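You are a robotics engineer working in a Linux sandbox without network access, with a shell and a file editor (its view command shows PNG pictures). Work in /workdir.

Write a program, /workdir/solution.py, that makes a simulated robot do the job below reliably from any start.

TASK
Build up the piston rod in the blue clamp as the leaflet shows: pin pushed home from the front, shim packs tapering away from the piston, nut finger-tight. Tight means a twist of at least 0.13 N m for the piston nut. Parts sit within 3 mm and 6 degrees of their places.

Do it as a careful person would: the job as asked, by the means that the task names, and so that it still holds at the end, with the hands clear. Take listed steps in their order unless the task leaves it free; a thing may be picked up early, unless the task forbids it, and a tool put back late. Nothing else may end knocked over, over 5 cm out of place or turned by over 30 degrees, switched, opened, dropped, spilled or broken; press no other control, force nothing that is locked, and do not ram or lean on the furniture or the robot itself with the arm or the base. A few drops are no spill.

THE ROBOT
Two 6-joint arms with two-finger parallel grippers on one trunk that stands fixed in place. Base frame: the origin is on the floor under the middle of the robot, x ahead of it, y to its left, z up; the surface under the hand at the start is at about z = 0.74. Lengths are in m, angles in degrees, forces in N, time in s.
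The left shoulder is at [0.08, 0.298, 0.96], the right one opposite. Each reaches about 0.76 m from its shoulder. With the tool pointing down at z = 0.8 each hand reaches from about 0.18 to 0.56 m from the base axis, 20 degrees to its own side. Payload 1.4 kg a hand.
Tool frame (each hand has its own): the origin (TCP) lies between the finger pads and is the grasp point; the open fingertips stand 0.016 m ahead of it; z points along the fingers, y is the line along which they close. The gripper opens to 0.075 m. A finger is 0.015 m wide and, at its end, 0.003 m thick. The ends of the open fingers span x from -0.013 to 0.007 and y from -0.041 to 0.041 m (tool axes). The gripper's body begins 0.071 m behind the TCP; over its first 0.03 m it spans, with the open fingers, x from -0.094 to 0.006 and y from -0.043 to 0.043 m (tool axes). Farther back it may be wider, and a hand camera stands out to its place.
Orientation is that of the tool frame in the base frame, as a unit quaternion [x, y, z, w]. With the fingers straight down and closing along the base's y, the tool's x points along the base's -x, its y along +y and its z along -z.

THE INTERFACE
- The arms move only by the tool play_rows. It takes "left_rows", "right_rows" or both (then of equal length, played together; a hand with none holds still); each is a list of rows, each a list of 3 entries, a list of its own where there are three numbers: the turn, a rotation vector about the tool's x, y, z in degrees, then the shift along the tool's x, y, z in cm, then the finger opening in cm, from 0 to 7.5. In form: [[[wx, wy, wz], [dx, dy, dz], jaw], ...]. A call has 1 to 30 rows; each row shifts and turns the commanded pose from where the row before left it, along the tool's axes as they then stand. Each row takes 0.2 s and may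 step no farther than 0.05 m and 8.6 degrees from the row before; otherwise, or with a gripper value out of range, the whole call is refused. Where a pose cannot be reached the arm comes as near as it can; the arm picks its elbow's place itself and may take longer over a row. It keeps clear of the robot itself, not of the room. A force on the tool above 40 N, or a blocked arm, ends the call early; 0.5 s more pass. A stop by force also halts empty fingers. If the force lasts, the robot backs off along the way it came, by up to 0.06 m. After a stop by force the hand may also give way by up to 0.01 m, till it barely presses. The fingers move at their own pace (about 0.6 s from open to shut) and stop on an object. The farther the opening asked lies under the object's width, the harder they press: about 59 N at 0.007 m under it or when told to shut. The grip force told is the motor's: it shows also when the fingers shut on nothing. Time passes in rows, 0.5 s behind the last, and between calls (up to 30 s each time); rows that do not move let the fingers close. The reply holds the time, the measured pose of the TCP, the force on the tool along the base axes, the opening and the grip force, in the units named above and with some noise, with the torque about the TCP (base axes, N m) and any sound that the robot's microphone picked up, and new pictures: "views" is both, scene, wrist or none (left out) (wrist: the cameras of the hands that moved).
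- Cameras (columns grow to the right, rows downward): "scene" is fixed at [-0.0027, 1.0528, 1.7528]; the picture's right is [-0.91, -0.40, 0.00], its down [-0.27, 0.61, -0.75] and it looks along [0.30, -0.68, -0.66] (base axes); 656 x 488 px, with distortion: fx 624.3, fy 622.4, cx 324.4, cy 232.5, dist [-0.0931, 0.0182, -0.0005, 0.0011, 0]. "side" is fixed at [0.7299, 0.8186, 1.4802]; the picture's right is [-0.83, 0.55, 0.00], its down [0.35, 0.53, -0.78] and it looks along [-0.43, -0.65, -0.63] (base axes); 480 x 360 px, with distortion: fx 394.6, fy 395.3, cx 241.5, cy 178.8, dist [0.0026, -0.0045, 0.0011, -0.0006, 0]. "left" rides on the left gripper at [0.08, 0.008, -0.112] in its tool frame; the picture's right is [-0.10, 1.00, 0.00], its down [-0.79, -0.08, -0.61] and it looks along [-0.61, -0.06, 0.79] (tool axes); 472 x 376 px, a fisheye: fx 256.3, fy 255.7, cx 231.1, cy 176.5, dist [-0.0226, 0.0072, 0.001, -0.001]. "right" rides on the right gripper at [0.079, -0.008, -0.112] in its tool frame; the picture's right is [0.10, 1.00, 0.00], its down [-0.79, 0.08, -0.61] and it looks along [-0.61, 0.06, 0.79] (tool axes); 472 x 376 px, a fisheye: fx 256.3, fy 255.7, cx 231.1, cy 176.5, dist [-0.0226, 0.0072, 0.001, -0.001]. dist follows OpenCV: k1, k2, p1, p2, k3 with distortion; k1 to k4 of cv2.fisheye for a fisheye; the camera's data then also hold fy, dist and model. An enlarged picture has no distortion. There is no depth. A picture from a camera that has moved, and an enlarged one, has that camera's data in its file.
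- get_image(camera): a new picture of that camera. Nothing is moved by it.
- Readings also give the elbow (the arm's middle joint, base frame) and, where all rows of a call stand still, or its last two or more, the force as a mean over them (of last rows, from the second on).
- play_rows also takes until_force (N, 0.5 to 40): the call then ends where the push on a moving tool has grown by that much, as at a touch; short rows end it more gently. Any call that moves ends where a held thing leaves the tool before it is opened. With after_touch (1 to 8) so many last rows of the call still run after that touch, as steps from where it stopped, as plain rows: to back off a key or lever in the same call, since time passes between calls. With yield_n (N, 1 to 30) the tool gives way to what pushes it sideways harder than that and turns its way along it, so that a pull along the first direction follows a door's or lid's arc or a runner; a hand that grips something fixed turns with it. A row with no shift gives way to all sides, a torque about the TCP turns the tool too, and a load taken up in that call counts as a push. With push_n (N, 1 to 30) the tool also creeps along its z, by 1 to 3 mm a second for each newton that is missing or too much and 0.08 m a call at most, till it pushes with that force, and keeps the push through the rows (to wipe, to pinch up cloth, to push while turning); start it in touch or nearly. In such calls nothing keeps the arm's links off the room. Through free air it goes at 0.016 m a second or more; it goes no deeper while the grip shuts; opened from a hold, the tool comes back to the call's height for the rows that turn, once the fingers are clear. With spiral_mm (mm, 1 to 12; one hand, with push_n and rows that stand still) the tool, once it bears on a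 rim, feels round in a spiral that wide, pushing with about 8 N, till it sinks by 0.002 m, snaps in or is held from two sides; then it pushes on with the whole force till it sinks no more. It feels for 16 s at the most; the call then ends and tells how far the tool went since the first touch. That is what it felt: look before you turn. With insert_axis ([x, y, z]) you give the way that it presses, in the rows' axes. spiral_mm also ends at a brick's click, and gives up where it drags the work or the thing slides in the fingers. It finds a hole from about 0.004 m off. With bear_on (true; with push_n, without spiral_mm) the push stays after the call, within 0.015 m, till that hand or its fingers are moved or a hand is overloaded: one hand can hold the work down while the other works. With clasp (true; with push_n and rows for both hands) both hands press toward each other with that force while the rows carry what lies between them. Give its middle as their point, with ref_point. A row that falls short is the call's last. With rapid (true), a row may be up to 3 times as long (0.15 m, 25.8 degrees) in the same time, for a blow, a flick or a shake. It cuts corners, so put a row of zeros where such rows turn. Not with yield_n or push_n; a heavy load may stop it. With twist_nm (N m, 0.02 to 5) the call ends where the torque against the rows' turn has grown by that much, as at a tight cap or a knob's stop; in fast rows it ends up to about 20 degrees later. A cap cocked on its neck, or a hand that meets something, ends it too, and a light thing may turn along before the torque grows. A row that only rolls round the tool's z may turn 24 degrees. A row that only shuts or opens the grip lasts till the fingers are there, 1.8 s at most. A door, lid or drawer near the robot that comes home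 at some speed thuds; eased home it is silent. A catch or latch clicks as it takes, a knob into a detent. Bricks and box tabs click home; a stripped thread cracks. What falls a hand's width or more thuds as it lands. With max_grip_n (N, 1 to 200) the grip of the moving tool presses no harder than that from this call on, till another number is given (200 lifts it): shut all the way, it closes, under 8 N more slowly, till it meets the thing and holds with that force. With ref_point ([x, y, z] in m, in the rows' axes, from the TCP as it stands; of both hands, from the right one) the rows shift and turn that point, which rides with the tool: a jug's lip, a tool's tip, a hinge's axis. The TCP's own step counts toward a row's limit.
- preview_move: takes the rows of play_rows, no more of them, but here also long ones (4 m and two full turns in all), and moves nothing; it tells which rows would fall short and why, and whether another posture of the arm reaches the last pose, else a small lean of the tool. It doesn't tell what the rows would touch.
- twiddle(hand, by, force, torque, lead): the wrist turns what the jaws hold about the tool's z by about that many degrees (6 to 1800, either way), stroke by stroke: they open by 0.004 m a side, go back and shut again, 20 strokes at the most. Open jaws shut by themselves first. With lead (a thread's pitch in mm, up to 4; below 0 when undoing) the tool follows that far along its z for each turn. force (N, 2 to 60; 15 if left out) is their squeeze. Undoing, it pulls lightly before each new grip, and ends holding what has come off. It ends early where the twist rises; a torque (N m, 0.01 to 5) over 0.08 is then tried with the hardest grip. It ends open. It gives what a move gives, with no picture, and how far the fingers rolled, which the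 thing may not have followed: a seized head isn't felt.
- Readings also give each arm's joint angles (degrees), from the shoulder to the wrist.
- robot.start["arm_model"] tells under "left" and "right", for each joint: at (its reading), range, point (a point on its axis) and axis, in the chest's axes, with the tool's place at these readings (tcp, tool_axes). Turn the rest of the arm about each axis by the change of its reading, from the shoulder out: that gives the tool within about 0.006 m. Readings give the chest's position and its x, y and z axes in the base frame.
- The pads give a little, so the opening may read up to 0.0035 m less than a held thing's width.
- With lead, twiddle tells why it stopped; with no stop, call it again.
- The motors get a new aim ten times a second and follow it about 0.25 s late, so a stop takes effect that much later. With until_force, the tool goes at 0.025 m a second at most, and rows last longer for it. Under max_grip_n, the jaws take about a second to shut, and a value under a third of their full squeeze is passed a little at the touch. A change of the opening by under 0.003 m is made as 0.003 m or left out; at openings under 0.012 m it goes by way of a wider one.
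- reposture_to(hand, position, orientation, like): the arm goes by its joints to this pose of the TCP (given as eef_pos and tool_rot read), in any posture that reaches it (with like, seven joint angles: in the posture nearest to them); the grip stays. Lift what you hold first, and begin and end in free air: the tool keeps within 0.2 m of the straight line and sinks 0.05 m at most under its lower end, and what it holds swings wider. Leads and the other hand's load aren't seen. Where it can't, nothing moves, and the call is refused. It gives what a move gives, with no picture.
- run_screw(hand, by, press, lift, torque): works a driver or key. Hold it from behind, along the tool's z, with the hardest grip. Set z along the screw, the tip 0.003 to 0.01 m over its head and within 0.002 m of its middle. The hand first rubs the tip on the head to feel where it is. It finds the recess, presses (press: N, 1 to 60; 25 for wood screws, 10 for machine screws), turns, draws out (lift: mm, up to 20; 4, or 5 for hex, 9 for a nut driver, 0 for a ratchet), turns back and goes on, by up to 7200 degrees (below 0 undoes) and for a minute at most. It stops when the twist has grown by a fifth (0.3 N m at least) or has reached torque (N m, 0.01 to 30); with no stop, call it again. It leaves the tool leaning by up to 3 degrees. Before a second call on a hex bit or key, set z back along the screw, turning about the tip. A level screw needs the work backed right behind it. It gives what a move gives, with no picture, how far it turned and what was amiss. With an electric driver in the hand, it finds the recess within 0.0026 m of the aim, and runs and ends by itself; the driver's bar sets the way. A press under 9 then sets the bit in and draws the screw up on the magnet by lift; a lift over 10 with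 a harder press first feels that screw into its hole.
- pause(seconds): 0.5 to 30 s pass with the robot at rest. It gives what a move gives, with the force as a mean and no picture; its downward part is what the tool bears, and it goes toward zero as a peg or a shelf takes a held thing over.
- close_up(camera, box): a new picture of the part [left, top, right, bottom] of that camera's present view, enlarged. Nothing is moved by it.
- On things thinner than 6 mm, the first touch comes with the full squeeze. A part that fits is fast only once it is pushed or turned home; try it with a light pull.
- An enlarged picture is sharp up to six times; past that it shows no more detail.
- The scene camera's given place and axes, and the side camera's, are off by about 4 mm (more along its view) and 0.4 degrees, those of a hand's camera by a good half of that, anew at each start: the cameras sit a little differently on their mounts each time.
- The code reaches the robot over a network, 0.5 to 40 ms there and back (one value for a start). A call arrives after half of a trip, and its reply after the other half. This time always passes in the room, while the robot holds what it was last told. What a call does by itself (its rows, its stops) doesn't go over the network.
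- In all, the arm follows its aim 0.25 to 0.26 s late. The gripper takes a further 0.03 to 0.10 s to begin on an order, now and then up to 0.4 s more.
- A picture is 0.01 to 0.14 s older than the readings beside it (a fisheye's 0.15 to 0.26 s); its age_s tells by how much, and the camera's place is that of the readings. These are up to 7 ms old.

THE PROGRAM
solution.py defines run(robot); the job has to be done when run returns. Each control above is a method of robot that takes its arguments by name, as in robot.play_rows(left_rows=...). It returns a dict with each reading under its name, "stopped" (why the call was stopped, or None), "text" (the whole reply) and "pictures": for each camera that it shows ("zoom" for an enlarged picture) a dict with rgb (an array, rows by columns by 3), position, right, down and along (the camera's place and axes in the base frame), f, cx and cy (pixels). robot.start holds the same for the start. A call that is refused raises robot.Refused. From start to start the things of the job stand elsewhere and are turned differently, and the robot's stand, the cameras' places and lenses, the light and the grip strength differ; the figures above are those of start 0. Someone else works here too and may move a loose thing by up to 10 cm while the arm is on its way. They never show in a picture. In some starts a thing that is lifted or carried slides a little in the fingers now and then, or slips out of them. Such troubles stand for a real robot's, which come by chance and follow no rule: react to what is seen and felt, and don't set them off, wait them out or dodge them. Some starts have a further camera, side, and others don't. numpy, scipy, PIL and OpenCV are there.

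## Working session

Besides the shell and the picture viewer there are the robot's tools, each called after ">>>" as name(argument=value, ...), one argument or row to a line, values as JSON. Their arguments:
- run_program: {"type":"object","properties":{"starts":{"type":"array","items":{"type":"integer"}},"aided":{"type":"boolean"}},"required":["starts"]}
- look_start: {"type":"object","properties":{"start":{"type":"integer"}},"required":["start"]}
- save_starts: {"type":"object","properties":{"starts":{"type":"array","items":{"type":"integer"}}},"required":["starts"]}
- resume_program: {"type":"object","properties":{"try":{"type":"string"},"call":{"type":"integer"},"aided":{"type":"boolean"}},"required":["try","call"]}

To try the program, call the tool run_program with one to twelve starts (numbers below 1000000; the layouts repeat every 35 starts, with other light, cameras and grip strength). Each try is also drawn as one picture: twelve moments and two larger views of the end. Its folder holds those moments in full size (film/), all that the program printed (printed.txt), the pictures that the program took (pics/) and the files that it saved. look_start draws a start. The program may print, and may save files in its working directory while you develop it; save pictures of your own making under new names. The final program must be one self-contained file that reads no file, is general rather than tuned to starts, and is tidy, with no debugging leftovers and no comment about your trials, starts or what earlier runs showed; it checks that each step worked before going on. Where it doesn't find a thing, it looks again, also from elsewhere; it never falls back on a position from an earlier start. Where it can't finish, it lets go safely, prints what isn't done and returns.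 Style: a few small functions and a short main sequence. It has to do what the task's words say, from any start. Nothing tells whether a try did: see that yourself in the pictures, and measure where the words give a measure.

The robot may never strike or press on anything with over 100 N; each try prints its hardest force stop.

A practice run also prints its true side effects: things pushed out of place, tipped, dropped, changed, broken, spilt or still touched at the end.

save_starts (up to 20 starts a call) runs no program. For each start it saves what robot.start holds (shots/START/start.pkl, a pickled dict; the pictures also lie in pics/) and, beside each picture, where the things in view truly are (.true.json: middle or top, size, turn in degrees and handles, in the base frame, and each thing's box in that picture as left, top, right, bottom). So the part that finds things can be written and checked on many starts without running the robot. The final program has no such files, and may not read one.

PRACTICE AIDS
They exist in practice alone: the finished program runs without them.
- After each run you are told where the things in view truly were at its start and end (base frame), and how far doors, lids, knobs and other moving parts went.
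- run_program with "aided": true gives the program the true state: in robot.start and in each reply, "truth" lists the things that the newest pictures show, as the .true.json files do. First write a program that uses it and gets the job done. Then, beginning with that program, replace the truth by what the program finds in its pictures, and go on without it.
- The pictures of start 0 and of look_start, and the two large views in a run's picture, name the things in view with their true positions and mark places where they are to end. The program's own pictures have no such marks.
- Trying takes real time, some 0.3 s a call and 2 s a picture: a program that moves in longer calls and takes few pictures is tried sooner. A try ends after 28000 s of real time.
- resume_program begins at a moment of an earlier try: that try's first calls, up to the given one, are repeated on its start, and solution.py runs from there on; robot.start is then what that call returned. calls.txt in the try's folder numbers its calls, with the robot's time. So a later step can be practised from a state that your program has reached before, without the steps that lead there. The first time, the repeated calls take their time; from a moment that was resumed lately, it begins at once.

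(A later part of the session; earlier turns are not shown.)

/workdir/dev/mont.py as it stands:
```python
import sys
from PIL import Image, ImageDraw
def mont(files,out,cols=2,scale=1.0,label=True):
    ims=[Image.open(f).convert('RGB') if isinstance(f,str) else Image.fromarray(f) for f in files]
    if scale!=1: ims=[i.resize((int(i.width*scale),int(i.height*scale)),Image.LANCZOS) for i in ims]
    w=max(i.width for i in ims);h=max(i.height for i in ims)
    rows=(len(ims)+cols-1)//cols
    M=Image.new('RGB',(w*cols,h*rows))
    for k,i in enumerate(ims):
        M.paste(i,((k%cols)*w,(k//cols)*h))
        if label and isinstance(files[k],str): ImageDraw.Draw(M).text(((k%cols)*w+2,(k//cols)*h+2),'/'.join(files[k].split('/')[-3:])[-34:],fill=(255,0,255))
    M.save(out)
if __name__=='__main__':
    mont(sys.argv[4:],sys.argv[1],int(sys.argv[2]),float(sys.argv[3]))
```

```bash
cd /workdir; for s in 2 16 22; do echo "#### $s"; grep -v -E '^ (mark|hover|slid left|narrow|cal)|^cal|^tips' runs/040_start$s/log.txt | cut -c1-210 | head -90; done
```

```text
#### 2
survey #102 t=104 real=274 cpu=53 missing [] {}
== rod 0 #102 t=104 real=274 cpu=53
 plan left lean 57 57 [ 15.  18. 134. -29.   0.  -0.] [-22.  16. 122. -15.   8.  -5.] [0.4988 0.4103 0.8551] [0.5157 0.1402 0.9052]
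 sight [-1.7  3.2  1.9][ 0.8 -0.4  1.7] 0.77 col 0.0
 sight [ 0.1  1.7 -0.2][0.1 0.7 0.1] 0.56 col 0.0
 grip #118 err [ 0.2 -0.8  0.4] rot [-0.2  0.2  0.1] F [-1.2  0.  -0.2] w 0.0134 56.9
 SLIDE 0.03180222193598524
 in hand [-0.7 -0.1 -2.6][-0.7 -0.9 -1.8] 0.35
 in hand [  3.6  -1.2 -30.9][-1.6 -4.9 -0.9] 0.74
 in hand [-2.3  1.  -0.8][ 1.5  4.3 -1.9] 0.8
  !#147 play_rows {} STOP stopped in row 2 (left hand): the arm was blocked; the commanded pose is now the measured one []
 in hand [-2.6  0.  -0. ][-0.2  1.  -1.7] 0.78
 in hand [ 0.1 -0.  -0.3][0.2 0.6 0.2] 0.88
 in hand [-1.1  0.2  1.2][-0.5 -1.6 -1. ] 0.76
 in hand [ 0.1 -0.1 -0.4][0.1 0.6 0.3] 0.82
 seat [ 0.1 -0.3 -0.2][-0.   0.1  0.1] 0.82
DONE rod #189 t=208 real=421 cpu=57
== pin 0 #189 t=208 real=421 cpu=57
 plan left lean 38 38 [ -3.  35. 113.  -1.  18. -25.] [-29.  22. 130.  -6.  18. -24.] [0.5191 0.3063 0.7846] [0.4227 0.1397 0.8003]
 sight [-1.   4.7 -0.5][ 0.1 -0.2  0.5] 0.86 col 1.4
 sight [-0.9  0.7 -0.4][ 0.  -0.4 -0.1] 0.68 col 3.0
 grip #204 err [ 1.  -0.2  0.6] rot [ 0.  -0.3 -0. ] F [ 0.7 -0.2 -0.2] w 0.0204 57.9
 in hand [0.4 0.3 0.4][-0.1  0.   0.1] 0.77
 in hand [ 0.  -0.1 -0. ][-0.1  0.1  0. ] 0.63
 in hand [-0.1 -0.1  0. ][-0.1 -0.1 -0.2] 0.7
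 in hand [ 0.1 -0.  -0. ][-0.1  0.  -0. ] 0.66
 seat [-1.4  0.3  0.7][ 0.  -0.5 -0.2] 0.9
pin gap 1.4 #274 t=287 real=523 cpu=61
 push left 0 40 [-31.  26. 140. -37.  25. -19.]
 pushed left 3.2 #291 err [-3.4  0.3 -0.8] rot [ 0.5  1.4 -0.4] F [-1.1 -0.2  0. ] w 0.0 44.3
 seat [-0.3  0.7  0.4][ 0.  -0.6 -0.3] 0.96
pin gap 0.3 #297 t=307 real=546 cpu=62
DONE pin #297 t=307 real=546 cpu=62
== end cover 0 #297 t=307 real=546 cpu=62
 drag left [-31.  78.  54.  -8.   4.  87.] [ 0.6871 -0.0181  0.7641] [-0.0624  0.0316 -0.    ]
 sight [ 0.  -2.7  1. ][-0.3 -0.6  1.4] 0.91 col 0.6
 pressed #312 err [ 1.2 -0.4 -2.2] rot [-0.8 -1.2 -0.3] F [-1.2  0.3  1.4] w 0.0 42.8
 dragged #313 err [ 6.3 -0.8 -3.4] rot [-1.6 -3.  -0.3] F [ 1.3 -1.8  0.7] w 0.0 42.2
 plan left lean 45 45 [-32.  70.  53.  17.  24. -26.] [-19.  15.  93.  27.   0.  -0.] [0.6216 0.0124 0.7592] [0.5176 0.1406 0.9952]
 sight [18.  -7.1 -2.1][-0.  -1.5  1.4] 0.67 col 0.9
 sight [-0.3 -2.2  0.3][ 0.2  1.5 -0.4] 0.94 col 2.0
 grip #331 err [-1.8  1.1 -0.4] rot [0.3 0.5 0.1] F [-2.1  1.1  1.7] w 0.0448 22.2
TROUBLE no clear way for the left arm #335 t=357 real=598 cpu=67
== end cover 1 #335 t=357 real=598 cpu=67
TROUBLE no clear way for the left arm #335 t=357 real=599 cpu=67
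== end cover 2 #335 t=357 real=599 cpu=67
TROUBLE no clear way for the left arm #335 t=357 real=600 cpu=68
== end cover 3 #335 t=357 real=600 cpu=68
TROUBLE no clear way for the left arm #335 t=357 real=601 cpu=68
FAILED end cover: no clear way for the left arm #335 t=357 real=601 cpu=68
END #335 t=357 real=603 cpu=69
#### 16
survey #102 t=108 real=279 cpu=54 missing [] {}
== rod 0 #102 t=108 real=279 cpu=54
 plan left lean 57 57 [ 13.  27. 121. -24.  -0.   0.] [-37.  39.  80.  30.  50. -52.] [0.5474 0.4125 0.8579] [0.5336 0.0785 0.9078]
 sight [-3.9 -0.3  2.2][ 0.  -0.2  0.1] 0.59 col 0.0
 sight [ 0.6  1.9 -1.1][-0.1  0.4  2.1] 0.56 col 0.0
 grip #114 err [-0.6  0.6 -0.8] rot [-0.1 -0.5  0. ] F [-2.6 -0.8  1.1] w 0.0135 57.2
 SLIDE 0.03441411877613346
 in hand [0.9 0.4 1.8][-0.4  0.3 -1. ] 0.24
 in hand [  0.4   0.2 -17.9][ 0.1 -0.2 -0.9] 0.28
 in hand [  0.6   0.1 -34.4][ 0.2 -0.9  0.4] 0.6
 in hand [  0.6   0.2 -36.1][-1.8  3.9 -1.1] 0.6
 in hand [1.  0.3 0.4][ 1.  -2.8 -1. ] 0.74
 seat [ 0.  -0.2  0.4][0.2 0.  3.1] 0.73
DONE rod #160 t=186 real=382 cpu=58
== pin 0 #160 t=186 real=382 cpu=58
 plan left lean 38 38 [  8.  31. 121.  -7. -15.  20.] [-35.  31. 115.   2.  20. -29.] [0.4905 0.3296 0.7844] [0.443  0.0836 0.7992]
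 sight [-3.7 -0.6 -1.1][-0.   0.3  0.3] 0.78 col 1.3
 sight [-0.  -0.5 -0.6][0.1 0.4 0.1] 0.71 col 3.7
 grip #169 err [-1.2 -0.1 -0.9] rot [ 0.   0.1 -0.3] F [-0.6  0.9  0.9] w 0.0205 56.8
 in hand [-0.3  0.3 -0.2][-0.1 -0.3  0.4] 0.69
 in hand [-0.3  0.   0.1][0.3 0.2 0. ] 0.68
 seat [-2.3  0.5  0.6][ 0.  -0.5 -0.3] 0.89
pin gap 2.3 #200 t=223 real=433 cpu=62
 push left 0 40 [-37.  33. 126. -28.  30. -23.]
 pushed left 3.2 #213 err [-3.2  0.7 -1.4] rot [ 0.8  1.3 -0.5] F [ 0.8 -0.2 -0.8] w 0.0 43.8
 seat [-0.1  0.8  0.2][-0.  -0.4 -0.3] 0.74
pin gap 0.1 #219 t=240 real=454 cpu=63
DONE pin #219 t=240 real=454 cpu=63
== bump rubber 0 #219 t=240 real=454 cpu=63
 plan left lean 50 50 [-17.  73.  52.   8. -18.  16.] [-25.  21.  88.  21.   0.  -0.] [0.6761 0.0772 0.7608] [0.5341 0.0851 0.9978]
 sight [ 2.2 -3.2 -0.7][-0.  -0.1 -1.9] 0.9 col 1.3
 sight [-0.1 -0.6  0.3][ 0.2 -0.1 14.1] 0.76 col 2.9
 grip #232 err [0.5 0.3 0.7] rot [ 0.2 -0.1  0.1] F [ 0.6 -0.1  0. ] w 0.0338 5.0
TROUBLE no clear way for the left arm #235 t=266 real=494 cpu=72
== bump rubber 1 #235 t=266 real=494 cpu=72
 DROP at row 0 of 1
 dropped near [0.6686, 0.0728, 0.8013]
  !#236 play_rows {} STOP injected: the held thing left the tool []
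TROUBLE it slipped out of the fingers #236 t=267 real=496 cpu=72
== bump rubber 2 #236 t=267 real=496 cpu=72
survey #284 t=312 real=573 cpu=93 missing [] {}
 truth [0.665, 0.068, 0.755] 0 [0.74, 0.77]
STASH seek284 #284 t=312 real=573 cpu=93
  look left 0.24 35 0
  look left 0.24 35 50
 seek w 0.26 [0.5751 0.4187 0.75  ] 2 score 0.27 (array([0.5544, 0.4178, 0.7621]), 'tilt 68') #290 t=339 real=607 cpu=108
  look left 0.32 35 -25
  look right 0.42 35 0
 seek w 0.00 [0.6802 0.0687 0.7546] 2 score 0.89 (array([0.6739, 0.0703, 0.7551]), 'tilt 0') #297 t=366 real=646 cpu=122
 plan left lean 52 52 [-15.  73.  51.   9. -27.  24.] [-25.  19.  92.  17.   0.  -0.] [0.6694 0.0757 0.7606] [0.5338 0.0853 0.9975]
 sight [ 0.4  0.9 -0.8][-0.2 -0.3  1. ] 0.92 col 1.2
 sight [-1.3  0.2  0.2][ 0.2 -0.4 17.5] 0.77 col 4.0
 grip #310 err [-0.4  0.  -0.5] rot [0.4 0.1 0.3] F [ 0.4 -0.3  0.2] w 0.034 5.4
 in hand [0.1 0.3 0.1][ 0.   0.1 -0.8] 0.71
 in hand [ 1.4 -0.7 -0.1][ 0.1  0.6 -0.3] 0.67
 seat [-1.2 -0.9  0. ][-0.  -0.2  2.1] 0.8
DONE bump rubber #348 t=430 real=709 cpu=124
== spring collar 0 #348 t=430 real=709 cpu=124
 drag left [ -0.  83.  50. -15.   4.  88.] [0.7716 0.351  0.7596] [-0.0698 -0.005  -0.    ]
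 sight [0.8 0.5 1.6][ 0.  -0.1  0.2] 0.9 col 0.1
 pressed #362 err [ 0.7 -0.  -2.8] rot [ 0.1 -3.2  0.1] F [-0.4 -0.2  1.6] w 0.0 43.6
 dragged #363 err [  0.    2.  -11.5] rot [ 0.4 -2.4 -0.2] F [ 1.8 -0.5 -0.6] w 0.0 44.0
 plan left lean 50 50 [ 4. 72. 55.  3. -0.  0.] [-24.  21.  89.  20.   0.  -0.] [0.7175 0.3507 0.7592] [0.5355 0.0859 0.9945]
 sight [16.6 -0.7  4.9][-0.   2.4 -1.2] 0.36 col 1.2
TROUBLE it is no longer where it was #367 t=455 real=735 cpu=128
== spring collar 1 #367 t=455 real=735 cpu=128
survey #415 t=499 real=807 cpu=148 missing [] {}
 truth [0.772, 0.349, 0.744] 0 [0.74, 0.749]
STASH seek415 #415 t=499 real=807 cpu=148
  look left 0.42 35 0
 seek w 0.49 [0.7669 0.3533 0.75  ] 1 score 0.68 (array([0.7763, 0.3546, 0.749 ]), 'tilt 2') #418 t=522 real=824 cpu=150
  look left 0.32 35 0
 seek w 0.00 [0.7243 0.3512 0.7461] 1 score 0.34 (array([0.7311, 0.3492, 0.7763]), 'tilt 19') #421 t=526 real=830 cpu=152
  look left 0.24 35 0
  look left 0.24 35 50
 seek w 0.48 [0.503  0.3282 0.75  ] 2 score 0.30 (array([0.4969, 0.3141, 0.7606]), 'tilt 85') #427 t=534 real=849 cpu=158
  look left 0.24 35 0
  look left 0.24 35 50
 seek w 0.45 [0.5871 0.4211 0.75  ] 2 score 0.36 (array([0.579 , 0.4155, 0.7675]), 'tilt 36') #433 t=546 real=861 cpu=162
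  look left 0.24 35 0
  look left 0.24 35 50
 seek w 0.40 [0.5991 0.4396 0.75  ] 2 score 0.26 (array([0.5788, 0.4162, 0.7683]), 'tilt 39') #439 t=557 real=874 cpu=168
  look left 0.24 35 0
  look left 0.24 35 50
 seek w 0.25 [0.5605 0.3114 0.75  ] 2 score 0.31 (array([0.5092, 0.3253, 0.8025]), 'tilt 1') #445 t=569 real=894 cpu=173
 drag left [ -0.  82.  50. -14.   4.  88.] [0.7721 0.3533 0.7644] [-0.0698 -0.0052 -0.    ]
 sight [ 5.   0.6 -3.1][-1.1  0.7  0.4] 0.87 col 0.8
 pressed #459 err [ 1.7 -0.8 -2.4] rot [ 0.2 -2.6  0.3] F [ 3.8 -0.5 -0.5] w 0.0 36.9
 dragged #460 err [ 3.2  2.2 -3.6] rot [ 0.4 -3.4  0.1] F [1.6 0.6 0.1] w 0.0 36.2
 plan left lean 45 45 [ 5. 72. 51. 12. -0.  0.] [-24.  25.  80.  30.  -0.   0.] [0.7071 0.3528 0.7597] [0.5362 0.0856 0.9951]
#### 22
survey #102 t=109 real=279 cpu=54 missing [] {}
== rod 0 #102 t=109 real=279 cpu=54
 plan right lean 57 57 [ 62.  46.  84.  -1. -30.  22.] [ 31.   6. 133. -16.  -0.  -0.] [0.3937 0.1876 0.859 ] [ 0.4279 -0.0736  0.909 ]
 sight [10.1  1.9  5.1][-0.4  0.9 -1.7] 0.76 col 0.0
 sight [-0.8  0.2  0.3][-0.1  0.1 -0.3] 0.6 col 0.0
 grip #116 err [-0.1  0.1  0.1] rot [-0.2  0.2  0.1] F [ 1.1 -0.3  0.3] w 0.0134 60.1
 SLIDE 0.03562961806595409
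 in hand [-0.4 -0.   2. ][1.5 1.1 2.3] 0.2
 in hand [ -4.2  -0.  -16.3][-9.4 16.7  2.6] 0.32
 in hand [  0.5   2.1 -31.3][ 12.2 -19.3   0.4] 0.29
 in hand [ -1.    0.9 -48.5][-1.7 -1.1  1.9] 0.37
 in hand [ -2.8   1.3 -64.2][  9.9 -18.5  -0.3] 0.78
 in hand [-1.5 -0.8 -2.4][ 0.7 -0.9  0. ] 0.0
 in hand [-3.7 -3.6 -5.2][ 0.7 -0.9  0. ] 0.0
 in hand [ -3.4  -3.3 -21. ][ 0.7 -0.9  0. ] 0.0
 in hand [ -3.2  -3.1 -36.9][ 0.7 -0.9  0. ] 0.0
 in hand [ -3.   -2.9 -52.8][ 0.7 -0.9  0. ] 0.0
 in hand [ -2.9  -2.8 -68.7][ 0.7 -0.9  0. ] 0.0
 in hand [ -2.7  -2.6 -84.6][ 0.7 -0.9  0. ] 0.0
TROUBLE it sits askew in the fingers #158 t=187 real=381 cpu=59
== rod 1 #158 t=187 real=381 cpu=59
TROUBLE no clear way for the right arm #158 t=187 real=388 cpu=66
== rod 2 #158 t=187 real=388 cpu=66
TROUBLE no clear way for the right arm #158 t=187 real=395 cpu=73
== rod 3 #158 t=187 real=395 cpu=73
TROUBLE no clear way for the right arm #158 t=187 real=402 cpu=80
FAILED rod: no clear way for the right arm #158 t=187 real=402 cpu=80
END #159 t=220 real=453 cpu=94
```

```bash
cd /workdir; F='^ (mark|hover|slid left|narrow|cal|in hand|grip)|^cal|^tips|  look|STASH|dropped near|DROP at|injected'; echo "### 16 rest"; grep -v -E "$F" runs/040_start16/log.txt | cut -c1-170 | tail -n +58 | head -60; for s in 14; do echo "#### $s"; grep -v -E "$F" runs/040_start$s/log.txt | cut -c1-170 | tail -n +14| head -110; done
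```

```text
### 16 rest
 plan left lean 45 45 [ 5. 72. 51. 12. -0.  0.] [-24.  25.  80.  30.  -0.   0.] [0.7071 0.3528 0.7597] [0.5362 0.0856 0.9951]
 sight [13.4  1.1 -2. ][-0.   0.2 -0.3] 0.92 col 0.8
 sight [ 0.1 -0.  -0.7][-0.  -0.1 -1.2] 0.87 col 2.2
TROUBLE no clear way for the left arm #477 t=615 real=944 cpu=177
== spring collar 2 #477 t=615 real=944 cpu=177
TROUBLE no clear way for the left arm #477 t=615 real=945 cpu=177
== spring collar 3 #477 t=615 real=945 cpu=177
TROUBLE no clear way for the left arm #477 t=615 real=945 cpu=178
FAILED spring collar: no clear way for the left arm #477 t=615 real=945 cpu=178
END #477 t=615 real=947 cpu=179
#### 14
== pin 1 #174 t=212 real=393 cpu=57
survey #222 t=257 real=475 cpu=80 missing [] {}
 truth [0.408, 0.015, 0.755] 48 [0.735, 0.775]
 seek w 0.76 [0.4395 0.0303 0.75  ] 2 score 0.64 (array([0.4176, 0.0218, 0.7568]), 'tilt 80') #229 t=291 real=511 cpu=91
 seek w 0.00 [0.5797 0.2637 0.7696] 2 score 0.09 (array([0.5674, 0.2725, 0.7548]), 'tilt 105') #236 t=312 real=538 cpu=101
 seek w 0.26 [ 0.3849 -0.0011  0.75  ] 2 score 0.38 (array([0.4058, 0.001 , 0.7554]), 'tilt 90') #243 t=334 real=578 cpu=112
 seek w 0.09 [0.6109 0.36   0.75  ] 2 score 0.11 (array([0.6101, 0.3774, 0.7581]), 'tilt 110') #250 t=355 real=604 cpu=121
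 seek w 0.04 [0.6181 0.2622 0.75  ] 1 score 0.19 (array([0.6303, 0.2419, 0.7583]), 'tilt 88') #253 t=367 real=619 cpu=125
 seek w 0.03 [0.15   0.5362 0.75  ] 2 score 0.17 (array([0.128 , 0.5094, 0.7799]), 'tilt 118') #259 t=383 real=647 cpu=136
 move right lean 30 45 [42. 50. 87. 15. -8. 15.] [ 46.  38. 115.   0.  37. -50.] [0.4398 0.0323 0.7651] [0.2943 0.0562 0.7647]
 sight [-1.3  0.6 -2.1][1.2 3.6 3.8] 0.86 col 1.2
 sight [ 0.5  0.6 -0.3][-1.2 -0.1 -0. ] 0.76 col 2.8
 down #289 err [ 0.9  2.6 -0.6] rot [ 0.7 -0.7  0.2] F [ 1.1 -0.8  1.4] w 0.0204 59.1
 plan left lean 38 38 [-39.  20. 147. -19. -21.  30.] [-41.  34. 109.   6.  23. -35.] [0.2912 0.0679 0.7635] [0.4408 0.0349 0.7998]
 sight [ 2.4 -2.3  0. ][1.5 0.2 0.8] 0.76 col 0.8
 sight [-0.7 -0.4 -0.3][-1.8 -0.1 -0.2] 0.63 col 3.5
 seat [0.1 0.5 0.1][-0.  -0.1 -0.2] 0.74
pin gap -0.1 #331 t=473 real=731 cpu=143
DONE pin #331 t=473 real=731 cpu=143
== bump washer 0 #331 t=473 real=731 cpu=143
 plan left lean 45 45 [-41.  63.  65.   7.  -0.   0.] [-30.  28.  77.  30.  -0.  -0.] [ 0.5423 -0.1055  0.7737] [0.5332 0.0363 0.9887]
 sight [ 1.8  0.7 -0.3][ 0.3 -0.8 -1.7] 0.93 col 0.3
 sight [-0.3 -0.5  0.3][ 0.1 -0.1 -0.6] 0.98 col 1.5
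TROUBLE it slipped out of the fingers #347 t=491 real=750 cpu=143
== bump washer 1 #347 t=491 real=750 cpu=143
survey #395 t=538 real=819 cpu=164 missing [] {}
 truth [0.523, -0.101, 0.761] 30 [0.746, 0.775]
 seek w 0.43 [0.6085 0.36   0.75  ] 2 score 0.31 (array([0.598 , 0.368 , 0.7641]), 'tilt 18') #401 t=565 real=850 cpu=171
 seek w 0.00 [ 0.5481 -0.1101  0.7634] 2 score 0.77 (array([ 0.5321, -0.0994,  0.7596]), 'tilt 29') #408 t=586 real=871 cpu=178
 move left lean 45 15 [-43.  60.  73.   3.   8.  -8.] [-31.  34. 116.  15.   0.  -1.] [ 0.527  -0.0963  0.7684] [0.3793 0.115  0.7528]
 sight [-0.1 -3.5  0.4][-0.8  1.2 -1. ] 0.76 col 1.2
 sight [-0.   1.6  0.8][0.1 0.1 2.4] 0.95 col 2.8
 down #432 err [-0.7  0.4  5. ] rot [ 0.1  0.2 -0.2] F [-0.5  1.1  1.8] w 0.037 22.0
 plan left lean 45 45 [-31.  26. 148. -40.  -0.   0.] [-30.  28.  75.  32.  -0.  -0.] [0.3761 0.117  0.7583] [0.5332 0.0363 0.9953]
 sight [-0.5  0.3 -1.6][-0.   0.  -1.6] 0.89 col 0.5
 sight [-0.1 -0.7 -0.2][ 0.2 -0.1 -2.7] 0.88 col 0.7
 seat [-0.6 -1.  -0.3][0.7 0.2 0.7] 0.84
DONE bump washer #488 t=679 real=996 cpu=186
== end cover 0 #488 t=679 real=996 cpu=186
 plan left lean 45 45 [-44.  36. 125. -27.  -0.   0.] [-30.  28.  75.  32.  -0.  -0.] [ 0.3944 -0.008   0.7582] [0.5351 0.0377 0.9949]
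 sight [ 2.4 -0.8 -1. ][ 0.3 -0.5 -0.5] 0.9 col 1.1
 sight [-1.2 -0.3  0.2][0.  0.  0.9] 0.93 col 3.2
TROUBLE it slipped out of the fingers #503 t=696 real=1013 cpu=187
== end cover 1 #503 t=696 real=1013 cpu=187
survey #551 t=742 real=1073 cpu=207 missing [] {}
 truth [0.457, -0.016, 0.746] 0 [0.74, 0.752]
 seek w 0.72 [ 0.47   -0.0131  0.75  ] 2 score 0.88 (array([ 0.4643, -0.0126,  0.7462]), 'tilt 0') #558 t=774 real=1110 cpu=220
 plan left lean 45 45 [-46.  47. 100.  -1.  32. -38.] [-30.  28.  75.  32.  -0.  -0.] [ 0.4583 -0.0128  0.7583] [0.5351 0.0377 0.9948]
 sight [ 1.2  0.5 -1.2][ 0.1  0.1 -1.1] 0.94 col 1.3
 sight [-1.5 -1.2 -0. ][-0.2  0.2 -2.4] 0.89 col 3.1
 seat [-0.7 -0.9 -0.4][ 0.2 -0.1 -1.6] 0.92
DONE end cover #607 t=835 real=1174 cpu=222
== spring 0 #607 t=835 real=1174 cpu=222
 drag left [-11.  72.  56.   2.   4.  87.] [0.7472 0.2202 0.7833] [-0.0695  0.0082 -0.    ]
 sight [-4.7  0.8 -8.2][-0.3 -0.  63.8] 0.72 col 1.8
 pressed #619 err [ 1.  -0.3  3.2] rot [-0.2 -3.7  0.1] F [ 0.1 -0.3  2.2] w 0.0 43.3
 dragged #620 err [ 2.5 -1.2  3.3] rot [-0.1 -4.   0. ] F [ 1.8 -0.7  1.2] w 0.0 42.7
 plan left lean 45 45 [-12.  69.  58.  14.  24. -26.] [-29.  28.  75.  33.  -0.   0.] [0.6826 0.2248 0.7532] [0.535  0.0386 0.9983]
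 sight [ -3.9 -11.4   3. ][ 0.8  0.4 68.8] 0.89 col 1.1
 sight [ 1.5 -1.4  1. ][ 0.   0.1 -1.3] 0.76 col 1.9
TROUBLE it slipped out of the fingers #639 t=878 real=1215 cpu=227
== spring 1 #639 t=878 real=1215 cpu=227
survey #687 t=925 real=1279 cpu=246 missing [] {}
 truth [0.793, 0.342, 0.751] 90 [0.737, 0.765]
 seek w 0.84 [0.7933 0.3509 0.75  ] 1 score 0.68 (array([0.8075, 0.3539, 0.7515]), 'tilt 90') #690 t=947 real=1312 cpu=258
 seek w 0.00 [0.6796 0.2336 0.7509] 1 score 0.02 (array([0.6759, 0.2154, 0.8175]), 'tilt 22') #693 t=961 real=1338 cpu=267
 seek w 0.61 [0.7789 0.36   0.75  ] 1 score 0.51 (array([0.7883, 0.3508, 0.7536]), 'tilt 87') #696 t=973 real=1356 cpu=278
 seek w 0.31 [0.6121 0.36   0.75  ] 2 score 0.18 (array([0.6092, 0.3643, 0.7581]), 'tilt 49') #702 t=989 real=1400 cpu=300
 seek w 0.31 [ 0.544  -0.1174  0.75  ] 2 score 0.27 (array([ 0.4753, -0.1457,  0.8222]), 'tilt 32') #709 t=1026 real=1446 cpu=320
 seek w 0.21 [0.5845 0.2646 0.75  ] 2 score 0.15 (array([0.5372, 0.2655, 0.8218]), 'tilt 89') #716 t=1056 real=1497 cpu=343
 drag left [ -0.  83.  52. -21.   4.  88.] [0.786  0.3514 0.7723] [-0.058  -0.0392 -0.    ]
 sight [-6.9  4.7  3. ][ -0.5   0.5 -27.6] 0.76 col 2.0
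 pressed #728 err [1.1 0.1 2. ] rot [ 0.3 -2.3  0.1] F [1.1 0.3 1.6] w 0.0008 0.0
 dragged #729 err [ -3.6  -0.4 -15.7] rot [ 0.5 -0.1  0. ] F [-1.4  1.9  0.6] w 0.0008 0.0
 drag left [-4. 69. 66. -5.  4. 87.] [0.7338 0.3096 0.7719] [-0.07  -0.001 -0.   ]
 sight [0.1 1.4 1.7][  -0.4   -0.3 -150. ] 0.0 col 2.1
TROUBLE it is no longer where it was #733 t=1109 real=1540 cpu=351
== spring 2 #733 t=1109 real=1540 cpu=351
survey #781 t=1156 real=1601 cpu=370 missing [] {}
 truth [0.789, 0.337, 0.751] 90 [0.736, 0.766]
 seek w 0.85 [0.7921 0.3461 0.75  ] 1 score 0.87 (array([0.8045, 0.3481, 0.7516]), 'tilt 90') #784 t=1178 real=1629 cpu=381
 drag left [ -1.  81.  50. -13.   4.  88.] [0.7835 0.3458 0.7736] [-0.0699 -0.0044 -0.    ]
 sight [-8.2  3.4  5.1][  0.3  -0.3 -17.7] 0.87 col 1.7
 pressed #796 err [ 1.1 -0.4  2.3] rot [-0.1 -3.1 -0.3] F [ 0.4 -1.5  1.6] w 0.0 0.1
 dragged #797 err [ -4.2  -0.8 -14. ] rot [-0.2 -1.1 -0.3] F [ 1.5  0.1 -0.4] w 0.0 0.0
TROUBLE it lies out of reach #798 t=1213 real=1664 cpu=389
== spring 3 #798 t=1213 real=1664 cpu=389
survey #846 t=1263 real=1726 cpu=408 missing [] {}
 truth [0.772, 0.339, 0.751] 90 [0.74, 0.763]
 seek w 0.88 [0.7741 0.3485 0.75  ] 1 score 0.86 (array([0.7862, 0.3504, 0.7515]), 'tilt 90') #849 t=1286 real=1751 cpu=421
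 drag left [ -1.  80.  52. -14.   4.  88.] [0.7802 0.349  0.7736] [-0.0698 -0.0048 -0.    ]
 sight [-5.5 -7.9  2.9][ -0.8   0.4 -16. ] 0.84 col 1.5
 pressed #863 err [1.6 0.2 1.5] rot [ 0.1 -3.1  0.3] F [0.  0.4 2.6] w 0.0 0.0
 dragged #864 err [ 4.9 -1.2  1.5] rot [ 0.3 -3.6  0.1] F [2.  0.3 1.3] w 0.0 0.0
TROUBLE it lies out of reach #865 t=1322 real=1785 cpu=428
FAILED spring: it lies out of reach #865 t=1322 real=1785 cpu=428
== medium silver shims 0 #865 t=1322 real=1785 cpu=428
 plan left lean 45 45 [-51.  44. 104. -13.   0.  -0.] [-29.  28.  77.  30.  -0.   0.] [ 0.399  -0.1034  0.7738] [0.535  0.0386 0.9888]
 sight [1.7 0.  0.3][ 0.1 -0.8  1.2] 0.88 col 0.9
 sight [-0.7  0.1  0.1][-0.1 -0.2 -0.9] 0.92 col 1.4
TROUBLE it slipped out of the fingers #879 t=1345 real=1807 cpu=429
== medium silver shims 1 #879 t=1345 real=1807 cpu=429
survey #927 t=1391 real=1873 cpu=448 missing [] {}
 truth [0.301, -0.105, 0.741] 0 [0.74, 0.742]
 seek w 0.86 [0.5284 0.2311 0.75  ] 2 score 0.43 (array([0.521 , 0.2329, 0.7503]), 'tilt 43') #933 t=1416 real=1900 cpu=453
 seek w 0.00 [ 0.4035 -0.1088  0.7633] 2 score 0.37 (array([ 0.416 , -0.1161,  0.8055]), 'tilt 72') #940 t=1434 real=1921 cpu=458
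 seek w 0.75 [0.5294 0.36   0.75  ] 2 score 0.31 (array([0.5187, 0.3656, 0.7654]), 'tilt 68') #947 t=1447 real=1935 cpu=463
 seek w 0.71 [0.6121 0.36   0.75  ] 2 score 0.43 (array([0.6021, 0.365 , 0.7587]), 'tilt 40') #953 t=1458 real=1947 cpu=467
 seek w 0.66 [ 0.3034 -0.1066  0.75  ] 2 score 0.84 (array([ 0.3069, -0.104 ,  0.745 ]), 'tilt 0') #960 t=1477 real=1976 cpu=473
 plan left lean 45 45 [-60.  37. 121. -24.  -0.   0.] [-29.  28.  75.  32.  -0.   0.] [ 0.3038 -0.0988  0.7623] [0.535  0.0386 0.9952]
```

```bash
cd /workdir; for s in 5 10 15 19; do echo "#### $s"; grep -E '^(TROUBLE|FAILED|DONE|END|CRASH)| truth| move| drag |  !#' runs/040_start$s/log.txt | grep -v injected | sed -E 's/ real=[0-9]+ cpu=[0-9]+//' | cut -c1-130; done; echo '#### 14 end'; grep -E '^(TROUBLE|FAILED|DONE|END|CRASH)' runs/040_start14/log.txt | tail -6
```

```text
#### 5
DONE rod #152 t=187
TROUBLE it slipped out of the fingers #167 t=204
 truth [0.239, 0.066, 0.751] 159 [0.737, 0.765]
 move left lean -15 -15 [-39.  42. 103.  47. -10. -39.] [-64.  48.  93.  48.  12.  55.] [0.2707 0.0645 0.7669] [0.2836 0.0072 0.76
DONE pin #312 t=389
TROUBLE it slipped out of the fingers #331 t=411
  !#332 play_rows {} STOP None ['heard: thud']
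 truth [0.106, 0.192, 0.057] 0 [0.046, 0.068]
 truth [0.106, 0.192, 0.057] 0 [0.046, 0.068]
TROUBLE it was not found #509 t=852
 truth [0.106, 0.192, 0.057] 0 [0.046, 0.068]
 truth [0.106, 0.192, 0.057] 0 [0.046, 0.068]
TROUBLE it was not found #687 t=1311
 truth [0.106, 0.192, 0.057] 0 [0.046, 0.068]
 truth [0.106, 0.192, 0.057] 0 [0.046, 0.068]
TROUBLE it was not found #865 t=1760
FAILED seal head: it was not found #865 t=1760
END #866 t=1763
#### 10
DONE rod #189 t=214
DONE pin #259 t=275
TROUBLE it slipped out of the fingers #275 t=292
  !#276 play_rows {} STOP None ['heard: thud, thud']
TROUBLE it was not found #449 t=683
TROUBLE it was not found #623 t=1090
TROUBLE it was not found #797 t=1497
FAILED bump rubber: it was not found #797 t=1497
TROUBLE it slipped out of the fingers #817 t=1520
 move right lean 45 45 [ -2.  52.  88.   6.  31. -37.] [ 35.  25. 150. -41.  -3.   3.] [ 0.5983 -0.2561  0.7649] [ 0.3548 -0.1061 
TROUBLE the grip missed it #926 t=1655
 move right lean 30 30 [ -0.  58.  70.  34.  24. -50.] [ 34.  25. 135. -10.  -2.   4.] [ 0.5886 -0.2637  0.7657] [ 0.357  -0.1049 
  !#1035 play_rows {} STOP stopped in row 1 (left hand): the held thing left the tool; the commanded pose is now the measured one 
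TROUBLE it slipped out of the fingers #1035 t=1801
TROUBLE it is no longer where it was #1094 t=1891
FAILED small blue shims: it is no longer where it was #1094 t=1891
END #1095 t=1894
#### 15
DONE rod #157 t=187
TROUBLE it slipped out of the fingers #170 t=202
 truth [0.365, 0.185, 0.751] 53 [0.736, 0.766]
TROUBLE it lies out of reach #226 t=296
 truth [0.365, 0.185, 0.751] 53 [0.736, 0.766]
TROUBLE it lies out of reach #281 t=393
 truth [0.365, 0.185, 0.751] 53 [0.736, 0.766]
TROUBLE it lies out of reach #336 t=489
FAILED pin: it lies out of reach #336 t=489
TROUBLE it slipped out of the fingers #354 t=516
 truth [0.407, -0.029, 0.746] 0 [0.74, 0.752]
DONE end cover #458 t=658
TROUBLE it slipped out of the fingers #472 t=674
 truth [0.399, -0.036, 0.742] 0 [0.74, 0.744]
DONE stop plate #574 t=802
 move left lean -25 -25 [  6.  34. 132.  40.   0.   0.] [ 51.  69.  57.  74. -15. -36.] [0.2085 0.3104 0.7581] [0.36   0.5563 0.75
TROUBLE it slipped out of the fingers #638 t=873
 truth [0.476, 0.405, 0.757] 0 [0.75, 0.764]
 move left lean 15 15 [16. 40. 99. 25. -0. -0.] [ 41.  37. 108.  20.   1.  -4.] [0.4619 0.41   0.77  ] [0.3594 0.5494 0.7602]
DONE piston #754 t=1019
TROUBLE it slipped out of the fingers #769 t=1036
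 truth [0.315, -0.32, 0.763] 0 [0.762, 0.764]
 truth [0.382, -0.126, 0.751] 0 [0.75, 0.752]
DONE large silver shims #932 t=1285
TROUBLE it slipped out of the fingers #946 t=1302
 move right lean -0 0 [ 16.  45.  93.  42.   0. -36.] [-17.  44.  96.  40.   0.  -2.] [ 0.4275 -0.2159  0.7675] [ 0.4019 -0.4005  
  !#1116 play_rows {} STOP stopped in row 1 (right hand): the held thing left the tool; the commanded pose is now the measured one
TROUBLE it slipped out of the fingers #1116 t=1558
 move left lean 52 -15 [ -4.  17. 148.  -7. -48.  61.] [41. 67. 57. 71. -1. -3.] [0.3361 0.1799 0.7858] [0.3633 0.5533 0.751 ]
TROUBLE it is no longer where it was #1300 t=1909
TROUBLE it was not found #1480 t=2227
FAILED small silver shims: it was not found #1480 t=2227
END #1481 t=2229
#### 19
DONE rod #154 t=190
TROUBLE it slipped out of the fingers #170 t=210
 truth [0.495, 0.359, 0.761] 164 [0.747, 0.775]
 move left lean -0 -0 [ 10.  52.  78.  50.   0. -76.] [ 29.  39. 104.  37.  -0.  -1.] [0.5054 0.3361 0.7714] [0.3576 0.4576 0.7645
DONE pin #329 t=401
TROUBLE it slipped out of the fingers #350 t=427
 truth [0.255, 0.024, 0.756] 108 [0.733, 0.78]
 move right lean -0 -15 [57. 48. 87. 46.  0.  1.] [-19.  57.  74.  64.   3.  10.] [0.2715 0.0281 0.769 ] [ 0.4062 -0.4036  0.7675]
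 move right lean 52 -35 [-11.  27. 155. -52. -15.  12.] [-32.  66.  68.  73.  23.  37.] [ 0.395  -0.3971  0.766 ] [ 0.402  -0.4075
TROUBLE it is no longer where it was #446 t=573
 truth [0.388, -0.393, 0.756] 108 [0.732, 0.78]
 move right lean 52 -35 [-10.  27. 154. -51. -16.  13.] [-32.  66.  68.  73.  23.  37.] [ 0.3966 -0.3956  0.7651] [ 0.4022 -0.4083
DONE bump rubber #609 t=833
TROUBLE it slipped out of the fingers #624 t=850
 truth [0.283, 0.087, 0.751] 90 [0.738, 0.764]
 truth [0.283, 0.087, 0.751] 90 [0.738, 0.764]
TROUBLE it was not found #803 t=1399
 truth [0.283, 0.087, 0.751] 90 [0.738, 0.764]
 truth [0.283, 0.087, 0.751] 90 [0.738, 0.764]
TROUBLE it was not found #979 t=1939
 truth [0.283, 0.087, 0.751] 90 [0.738, 0.764]
 truth [0.283, 0.087, 0.751] 90 [0.738, 0.764]
TROUBLE it was not found #1153 t=2436
FAILED spring: it was not found #1153 t=2436
END #1154 t=2439
#### 14 end
FAILED spring: it lies out of reach #865 t=1322 real=1785 cpu=428
TROUBLE it slipped out of the fingers #879 t=1345 real=1807 cpu=429
DONE medium silver shims #1005 t=1528 real=2030 cpu=475
TROUBLE it slipped out of the fingers #1022 t=1548 real=2046 cpu=476
DONE nut #1112 t=1669 real=2177 cpu=504
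END #1113 t=1673 real=2179 cpu=504
```

```bash
cd /workdir; ls runs/040_start16 | grep -v jpg | head -30; grep -n -A8 '#474 ' runs/040_start16/verbose.txt | cut -c1-220 | head -14; cat dev/dv.py; cat dev/hooks.py
```

```text
0004_cal.pkl
0006_cal.pkl
0009_cal.pkl
0012_cal.pkl
0015_cal.pkl
0018_cal.pkl
0021_cal.pkl
0024_cal.pkl
0027_cal.pkl
0031_cal.pkl
0033_cal.pkl
0036_cal.pkl
0039_cal.pkl
0042_cal.pkl
0045_cal.pkl
0048_cal.pkl
0051_cal.pkl
0054_cal.pkl
0058_tile.pkl
0061_tile.pkl
0064_tile.pkl
0067_tile.pkl
0070_tile.pkl
0073_tile.pkl
0076_tile.pkl
0079_tile.pkl
0082_tile.pkl
0086_tile.pkl
0089_tile.pkl
0092_tile.pkl
249:#474 l springcollar_sight cmd [-0. -0.  5.] went [-1.9 -0.4  1.1] lead [ 1.3  1.8 -3.9] F [ 4.4  0.7 -0.6] w 0.027 20.6 T [-0.02  0.04 -0.04]
250-#475 l springcollar_sight cmd [1.9 0.4 4.9] went [0.4 0.4 3.6] lead [ 2.8  1.8 -2.6] F [-1.4 -0.9  0.3] w 0.027 20.9 T [-0.02 -0.03  0.03]
251-#476 l springcollar_sight cmd [ 1.5 -0.   1.3] went [2.4 0.2 1.7] lead [ 1.8  1.5 -3. ] F [ 0.9 -0.2 -0.6] w 0.027 20.8 T [-0.02 -0.01 -0.04]
252-#477 l springcollar_sight cmd [ 0.  0. 30.] went [-1.1 -0.3 26. ] lead [2.9 1.8 1. ] F [-0.5 -0.7 -0.6] w 0.027 20.5 T [ 0.   -0.01  0.  ]
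import glob,pickle,sys,time
from PIL import Image
DEBUG=[]
TAG=['']
def log(*a):pass
def now():return ''
def show(*a):pass
def fmt(P): return str((P.p*1000).round(1))+str(turn_of(P.R).round(1))
exec(''.join(open(f).read() for f in sorted(glob.glob('/workdir/dev/src/*.py'))).replace('#~ ',''))
from mont import mont
np.set_printoptions(precision=4,suppress=True,linewidth=200)
def load(n):
    d=pickle.load(open(n if n.startswith('/') else '/workdir/runs/'+n+'.pkl','rb'))
    if 'pic' in d and d['pic']['rgb'].ndim<3:d['pic']['rgb']=cv2.imdecode(d['pic']['rgb'],1)
    return d
def drawn(view,*pairs):
    im=(255*(view.rgb/255)**.75).astype(np.uint8)
    for k,(shape,pose) in enumerate(pairs):
        for u in traced(view,shape,pose)[1]:cv2.circle(im,(int(u[0]*16),int(u[1]*16)),15,[(255,0,0),(0,255,0),(255,255,0)][k%3],-1,shift=4)
    return im

def view_of(n):
    d=load(n);v=View(d['pic'],Pose(*d['cam']));v.d=d;v.tool=Pose(*d['tool'])
    if 'clear' in d:v.clear=np.unpackbits(d['clear'])[:v.clear.size].reshape(v.clear.shape)
    return v
def files(run,pat): return sorted(glob.glob(f'/workdir/runs/{run}/{pat}.pkl') or glob.glob(f'/workdir/runs/{run}*/{pat}.pkl'))
def measure(v,shape,pose,w=3):
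    pts,px,nn=traced(v,shape,pose);st=np.arange(-w,w+.01,.25)
    e=contrast(v,px[:,None]+st[:,None]*nn[:,None],nn[:,None]*.7);k=e.argmax(1)
    return st[k],e.max(1),px
def multi(views,make,x0,pose0,scale,rigid=False,its=6,w0=8,tilt=.3):
    """fits shape parameters x and one pose per view (or one for all)"""
    x=np.array(x0,float);poses=list(pose0);n=len(x)
    for w in np.geomspace(w0,1.5,its):
        rows=[];rhs=[]
        for i,v in enumerate(views):
            sh=make(x);pts,px,nn=traced(v,sh,poses[i]);g,c,_=measure(v,sh,poses[i],w);wt=np.clip((c-.15)/.5,0,1)/(1+(g/(.5*w))**2)*(abs(g)<w-.3)
            J=np.zeros((len(px),n+6*len(views)))
            for k in range(n):
                y=x.copy();y[k]+=.15;p2,q2,n2=traced(v,make(y),poses[i]);j=np.argmin(norm(px[:,None]-q2[None],axis=-1)+20*(1-abs(nn@n2.T)),1)
                J[:,k]=np.clip(((q2[j]-px)*(n2[j]*np.sign((n2[j]*nn).sum(1))[:,None]+nn)/2).sum(1)/.15,-20,20)
            P=poses[i];mv=[np.cross(a,pts-P.p)*np.pi/180 for a in np.eye(3)]+list(np.eye(3)*.001);o=n+(0 if rigid else 6*i)
            J[:,o:o+6]=np.array([((v.project(pts+1e-3*m)-px)*nn).sum(1)*1e3 for m in mv]).T
            rows.append(J*wt[:,None]);rhs.append(g*wt)
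        A=np.vstack(rows);b=np.concatenate(rhs);D=np.r_[1/np.array(scale,float),np.tile([1/tilt,1/tilt,.1,.05,.05,.05],len(views))]
        d=np.linalg.lstsq(np.vstack([A,np.diag(D)]),np.r_[b,D*np.r_[np.array(x0)-x,np.zeros(6*len(views))]],rcond=None)[0];x=x+d[:n]
        for i in range(len(views)):
            e=d[n+(0 if rigid else 6*i):][:6];poses[i]=Pose(poses[i].p+e[3:]*.001,turn(e[:3])@poses[i].R)
    return x,poses,np.sqrt(np.mean((b-A@d)**2))
def bench_of(pat):
    e,n,L=pickle.load(open(glob.glob('/workdir/runs/'+pat)[0],'rb'));seen={}
    def dec(o):
        if isinstance(o,tuple) and len(o)==4 and isinstance(o[0],str) and o[0]=='@':
            if o[2] not in seen:
                x=seen[o[2]]=object.__new__(globals()[o[1]]);x.__dict__.update({k:dec(v) for k,v in o[3].items()})
            return seen[o[2]]
        if isinstance(o,tuple) and len(o)==2 and isinstance(o[0],str) and o[0]=='%':return {dec(k):dec(v) for k,v in o[1]}
        if isinstance(o,(list,tuple)):return type(o)(dec(v) for v in o)
        return o
    b=dec(e)
    for a,l in zip(b.arms,L):a.lens=l
    return b
import pickle, time
from PIL import Image
np.set_printoptions(precision=4,suppress=True,linewidth=200)
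_L=open('log.txt','a'); _N=[0]; TAG=['cal']; SAVE=[True]; DEBUG=[]; _T=[0,time.time(),time.process_time()]; BARE=False; DROP=[None]; TRUTH={}
def log(*a): print(*a,file=_L,flush=True)
def now(): return '#%d t=%d real=%d cpu=%d'%(_N[0],_T[0],time.time()-_T[1],time.process_time()-_T[2])
def fmt(P): return str((P.p*1000).round(1))+str(turn_of(P.R).round(1))
def skip(bench,part): return BARE and part.on_rod and part is not bench.nut and (bench.loose.append(bench.loose.pop(bench.loose.index(part))) or True)
def trial(bench,arm,put): pass
class Spy:
    def __init__(s,r): s._r=r; s.start=r.start; s.Refused=r.Refused; s.last=r.start
    def __getattr__(s,n):
        f=getattr(s._r,n)
        def call(**k):
            drop=n=='play_rows' and DROP[0] is not None
            if drop:
                key=[a for a in k if a.endswith('_rows')][0];rows=k[key];j=int(DROP[0]*len(rows));DROP[0]=None
                k[key]=rows[:j]+[[a,b,6.5] for a,b,c in rows[j:j+3]];log(' DROP at row',j,'of',len(rows))
            r=f(**k);_N[0]+=1
            if drop:r['stopped']='injected: the held thing left the tool';log(' dropped near',r[key[:-5]+'_eef_pos'])
            for t in r.get('truth') or ():TRUTH[t['name'],t['size'][0],tuple(np.round(t['centre'],2))]=t
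            if 'left_eef_pos' in r:s.last=r;_T[0]=r['t']
            x=[l[:200] for l in r.get('text','').split('\n') if l and not l.startswith(('left_','right_','chest','t:','left joints','right joints','truth','stopped')) and 'stops so far' not in l]
            if n not in('close_up','get_image','preview_move') and (x or r.get('stopped')): log('  !#%d'%_N[0],n,{a:b for a,b in k.items() if 'rows' not in a},'STOP',r.get('stopped'),x)
            return r
        return call
_look=Arm.look
def _look2(self,point,half,*a,**k):
    v=_look(self,point,half,*a,**k);v.name='%04d_%s'%(_N[0],TAG[0])
    if SAVE[0]:
        pic=dict(v.lens,rgb=cv2.imencode('.jpg',v.rgb,[1,97,cv2.IMWRITE_JPEG_SAMPLING_FACTOR,cv2.IMWRITE_JPEG_SAMPLING_FACTOR_444])[1])
        pickle.dump(dict(pic=pic,cam=(v.pose.p,v.pose.R),tool=(self.tool.p,self.tool.R),w=self.width,point=point,arm=self.name,clear=np.packbits(v.clear),held=self.part and (self.held.p,self.held.R)),open(v.name+'.pkl','wb'))
    return v
Arm.look=_look2
_fit=fit
def fit(view,shape,pose,*a,**k):
    P,share=_fit(view,shape,pose,*a,**k)
    if hasattr(view,'name') and 'tile' not in view.name:
        d=view.__dict__.setdefault('dots',{});d[getattr(shape,'__qualname__','s')]=(traced(view,shape,P)[1],share)
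        im=(255*(view.rgb/255)**.8).astype(np.uint8)
        for i,(px,sh) in enumerate(d.values()):
            c=[(255,0,0),(0,255,0),(255,255,0)][i%3]
            for u in px:cv2.circle(im,(int(u[0]*16),int(u[1]*16)),17,c,-1,shift=4)
            cv2.putText(im,'%.2f'%sh,(5+70*i,460),0,.7,c,2)
        Image.fromarray(im).save(view.name+'.jpg',quality=80)
    return P,share
def show(arm,tag='',goal=None):
    t=arm.tool;r=arm.robot.last
    log(tag,'#%d'%_N[0],*(['err',((t.p-goal.p)*1000).round(1),'rot',turn_of(t.R@goal.R.T).round(1)] if goal else [t.p]),'F',arm.force,'w',arm.width,r[arm.name+'_grasp_force'])
def stash(b,name):
    r=b.arms[0].robot
    def enc(o):
        if isinstance(o,(Pose,Solid,Part,Arm,Bench)):return ('@',type(o).__name__,id(o),{k:enc(v) for k,v in o.__dict__.items() if k not in('robot','lens','first_views')})
        if isinstance(o,(list,tuple)):return type(o)(enc(v) for v in o)
        if isinstance(o,dict):return ('%',[(enc(k),enc(v)) for k,v in o.items()])
        return o
    pickle.dump((enc(b),_N[0],[dict(a.lens,rgb=np.zeros(a.lens['rgb'].shape,np.uint8)) for a in b.arms]),open(f'state_{name}.pk','wb'));log('STASH',name,now())
def revive(robot):
    import base64,zlib
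    e,n,L=pickle.loads(zlib.decompress(base64.b64decode(STATE)));_N[0]=n;seen={}
    def dec(o):
        if isinstance(o,tuple) and len(o)==4 and isinstance(o[0],str) and o[0]=='@':
            if o[2] not in seen:
                x=seen[o[2]]=object.__new__(globals()[o[1]]);x.__dict__.update({k:dec(v) for k,v in o[3].items()})
            return seen[o[2]]
        if isinstance(o,tuple) and len(o)==2 and isinstance(o[0],str) and o[0]=='%':return {dec(k):dec(v) for k,v in o[1]}
        if isinstance(o,(list,tuple)):return type(o)(dec(v) for v in o)
        return o
    b=dec(e)
    for a,l in zip(b.arms,L):a.robot=robot;a.lens=l;a.note(robot.start)
    return b
_play=Arm.play;_V=open('verbose.txt','a')
def _play2(self,poses,**o):
    a=self.read.p;c=self.aim.p;r=_play(self,poses,**o)
    print('#%d'%_N[0],self.name[0],TAG[0],'cmd',((poses[-1].p-c)*1e3).round(1),'went',((self.read.p-a)*1e3).round(1),'lead',((self.aim.p-self.read.p)*1e3).round(1),'F',self.force,'w',self.width,self.robot.last[self.name+'_grasp_force'],'T',self.torque,file=_V,flush=True)
    return r
Arm.play=_play2
import traceback
_run=run
def run(robot):
    try:_run(robot)
    except Exception:log('CRASH',traceback.format_exc())
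```

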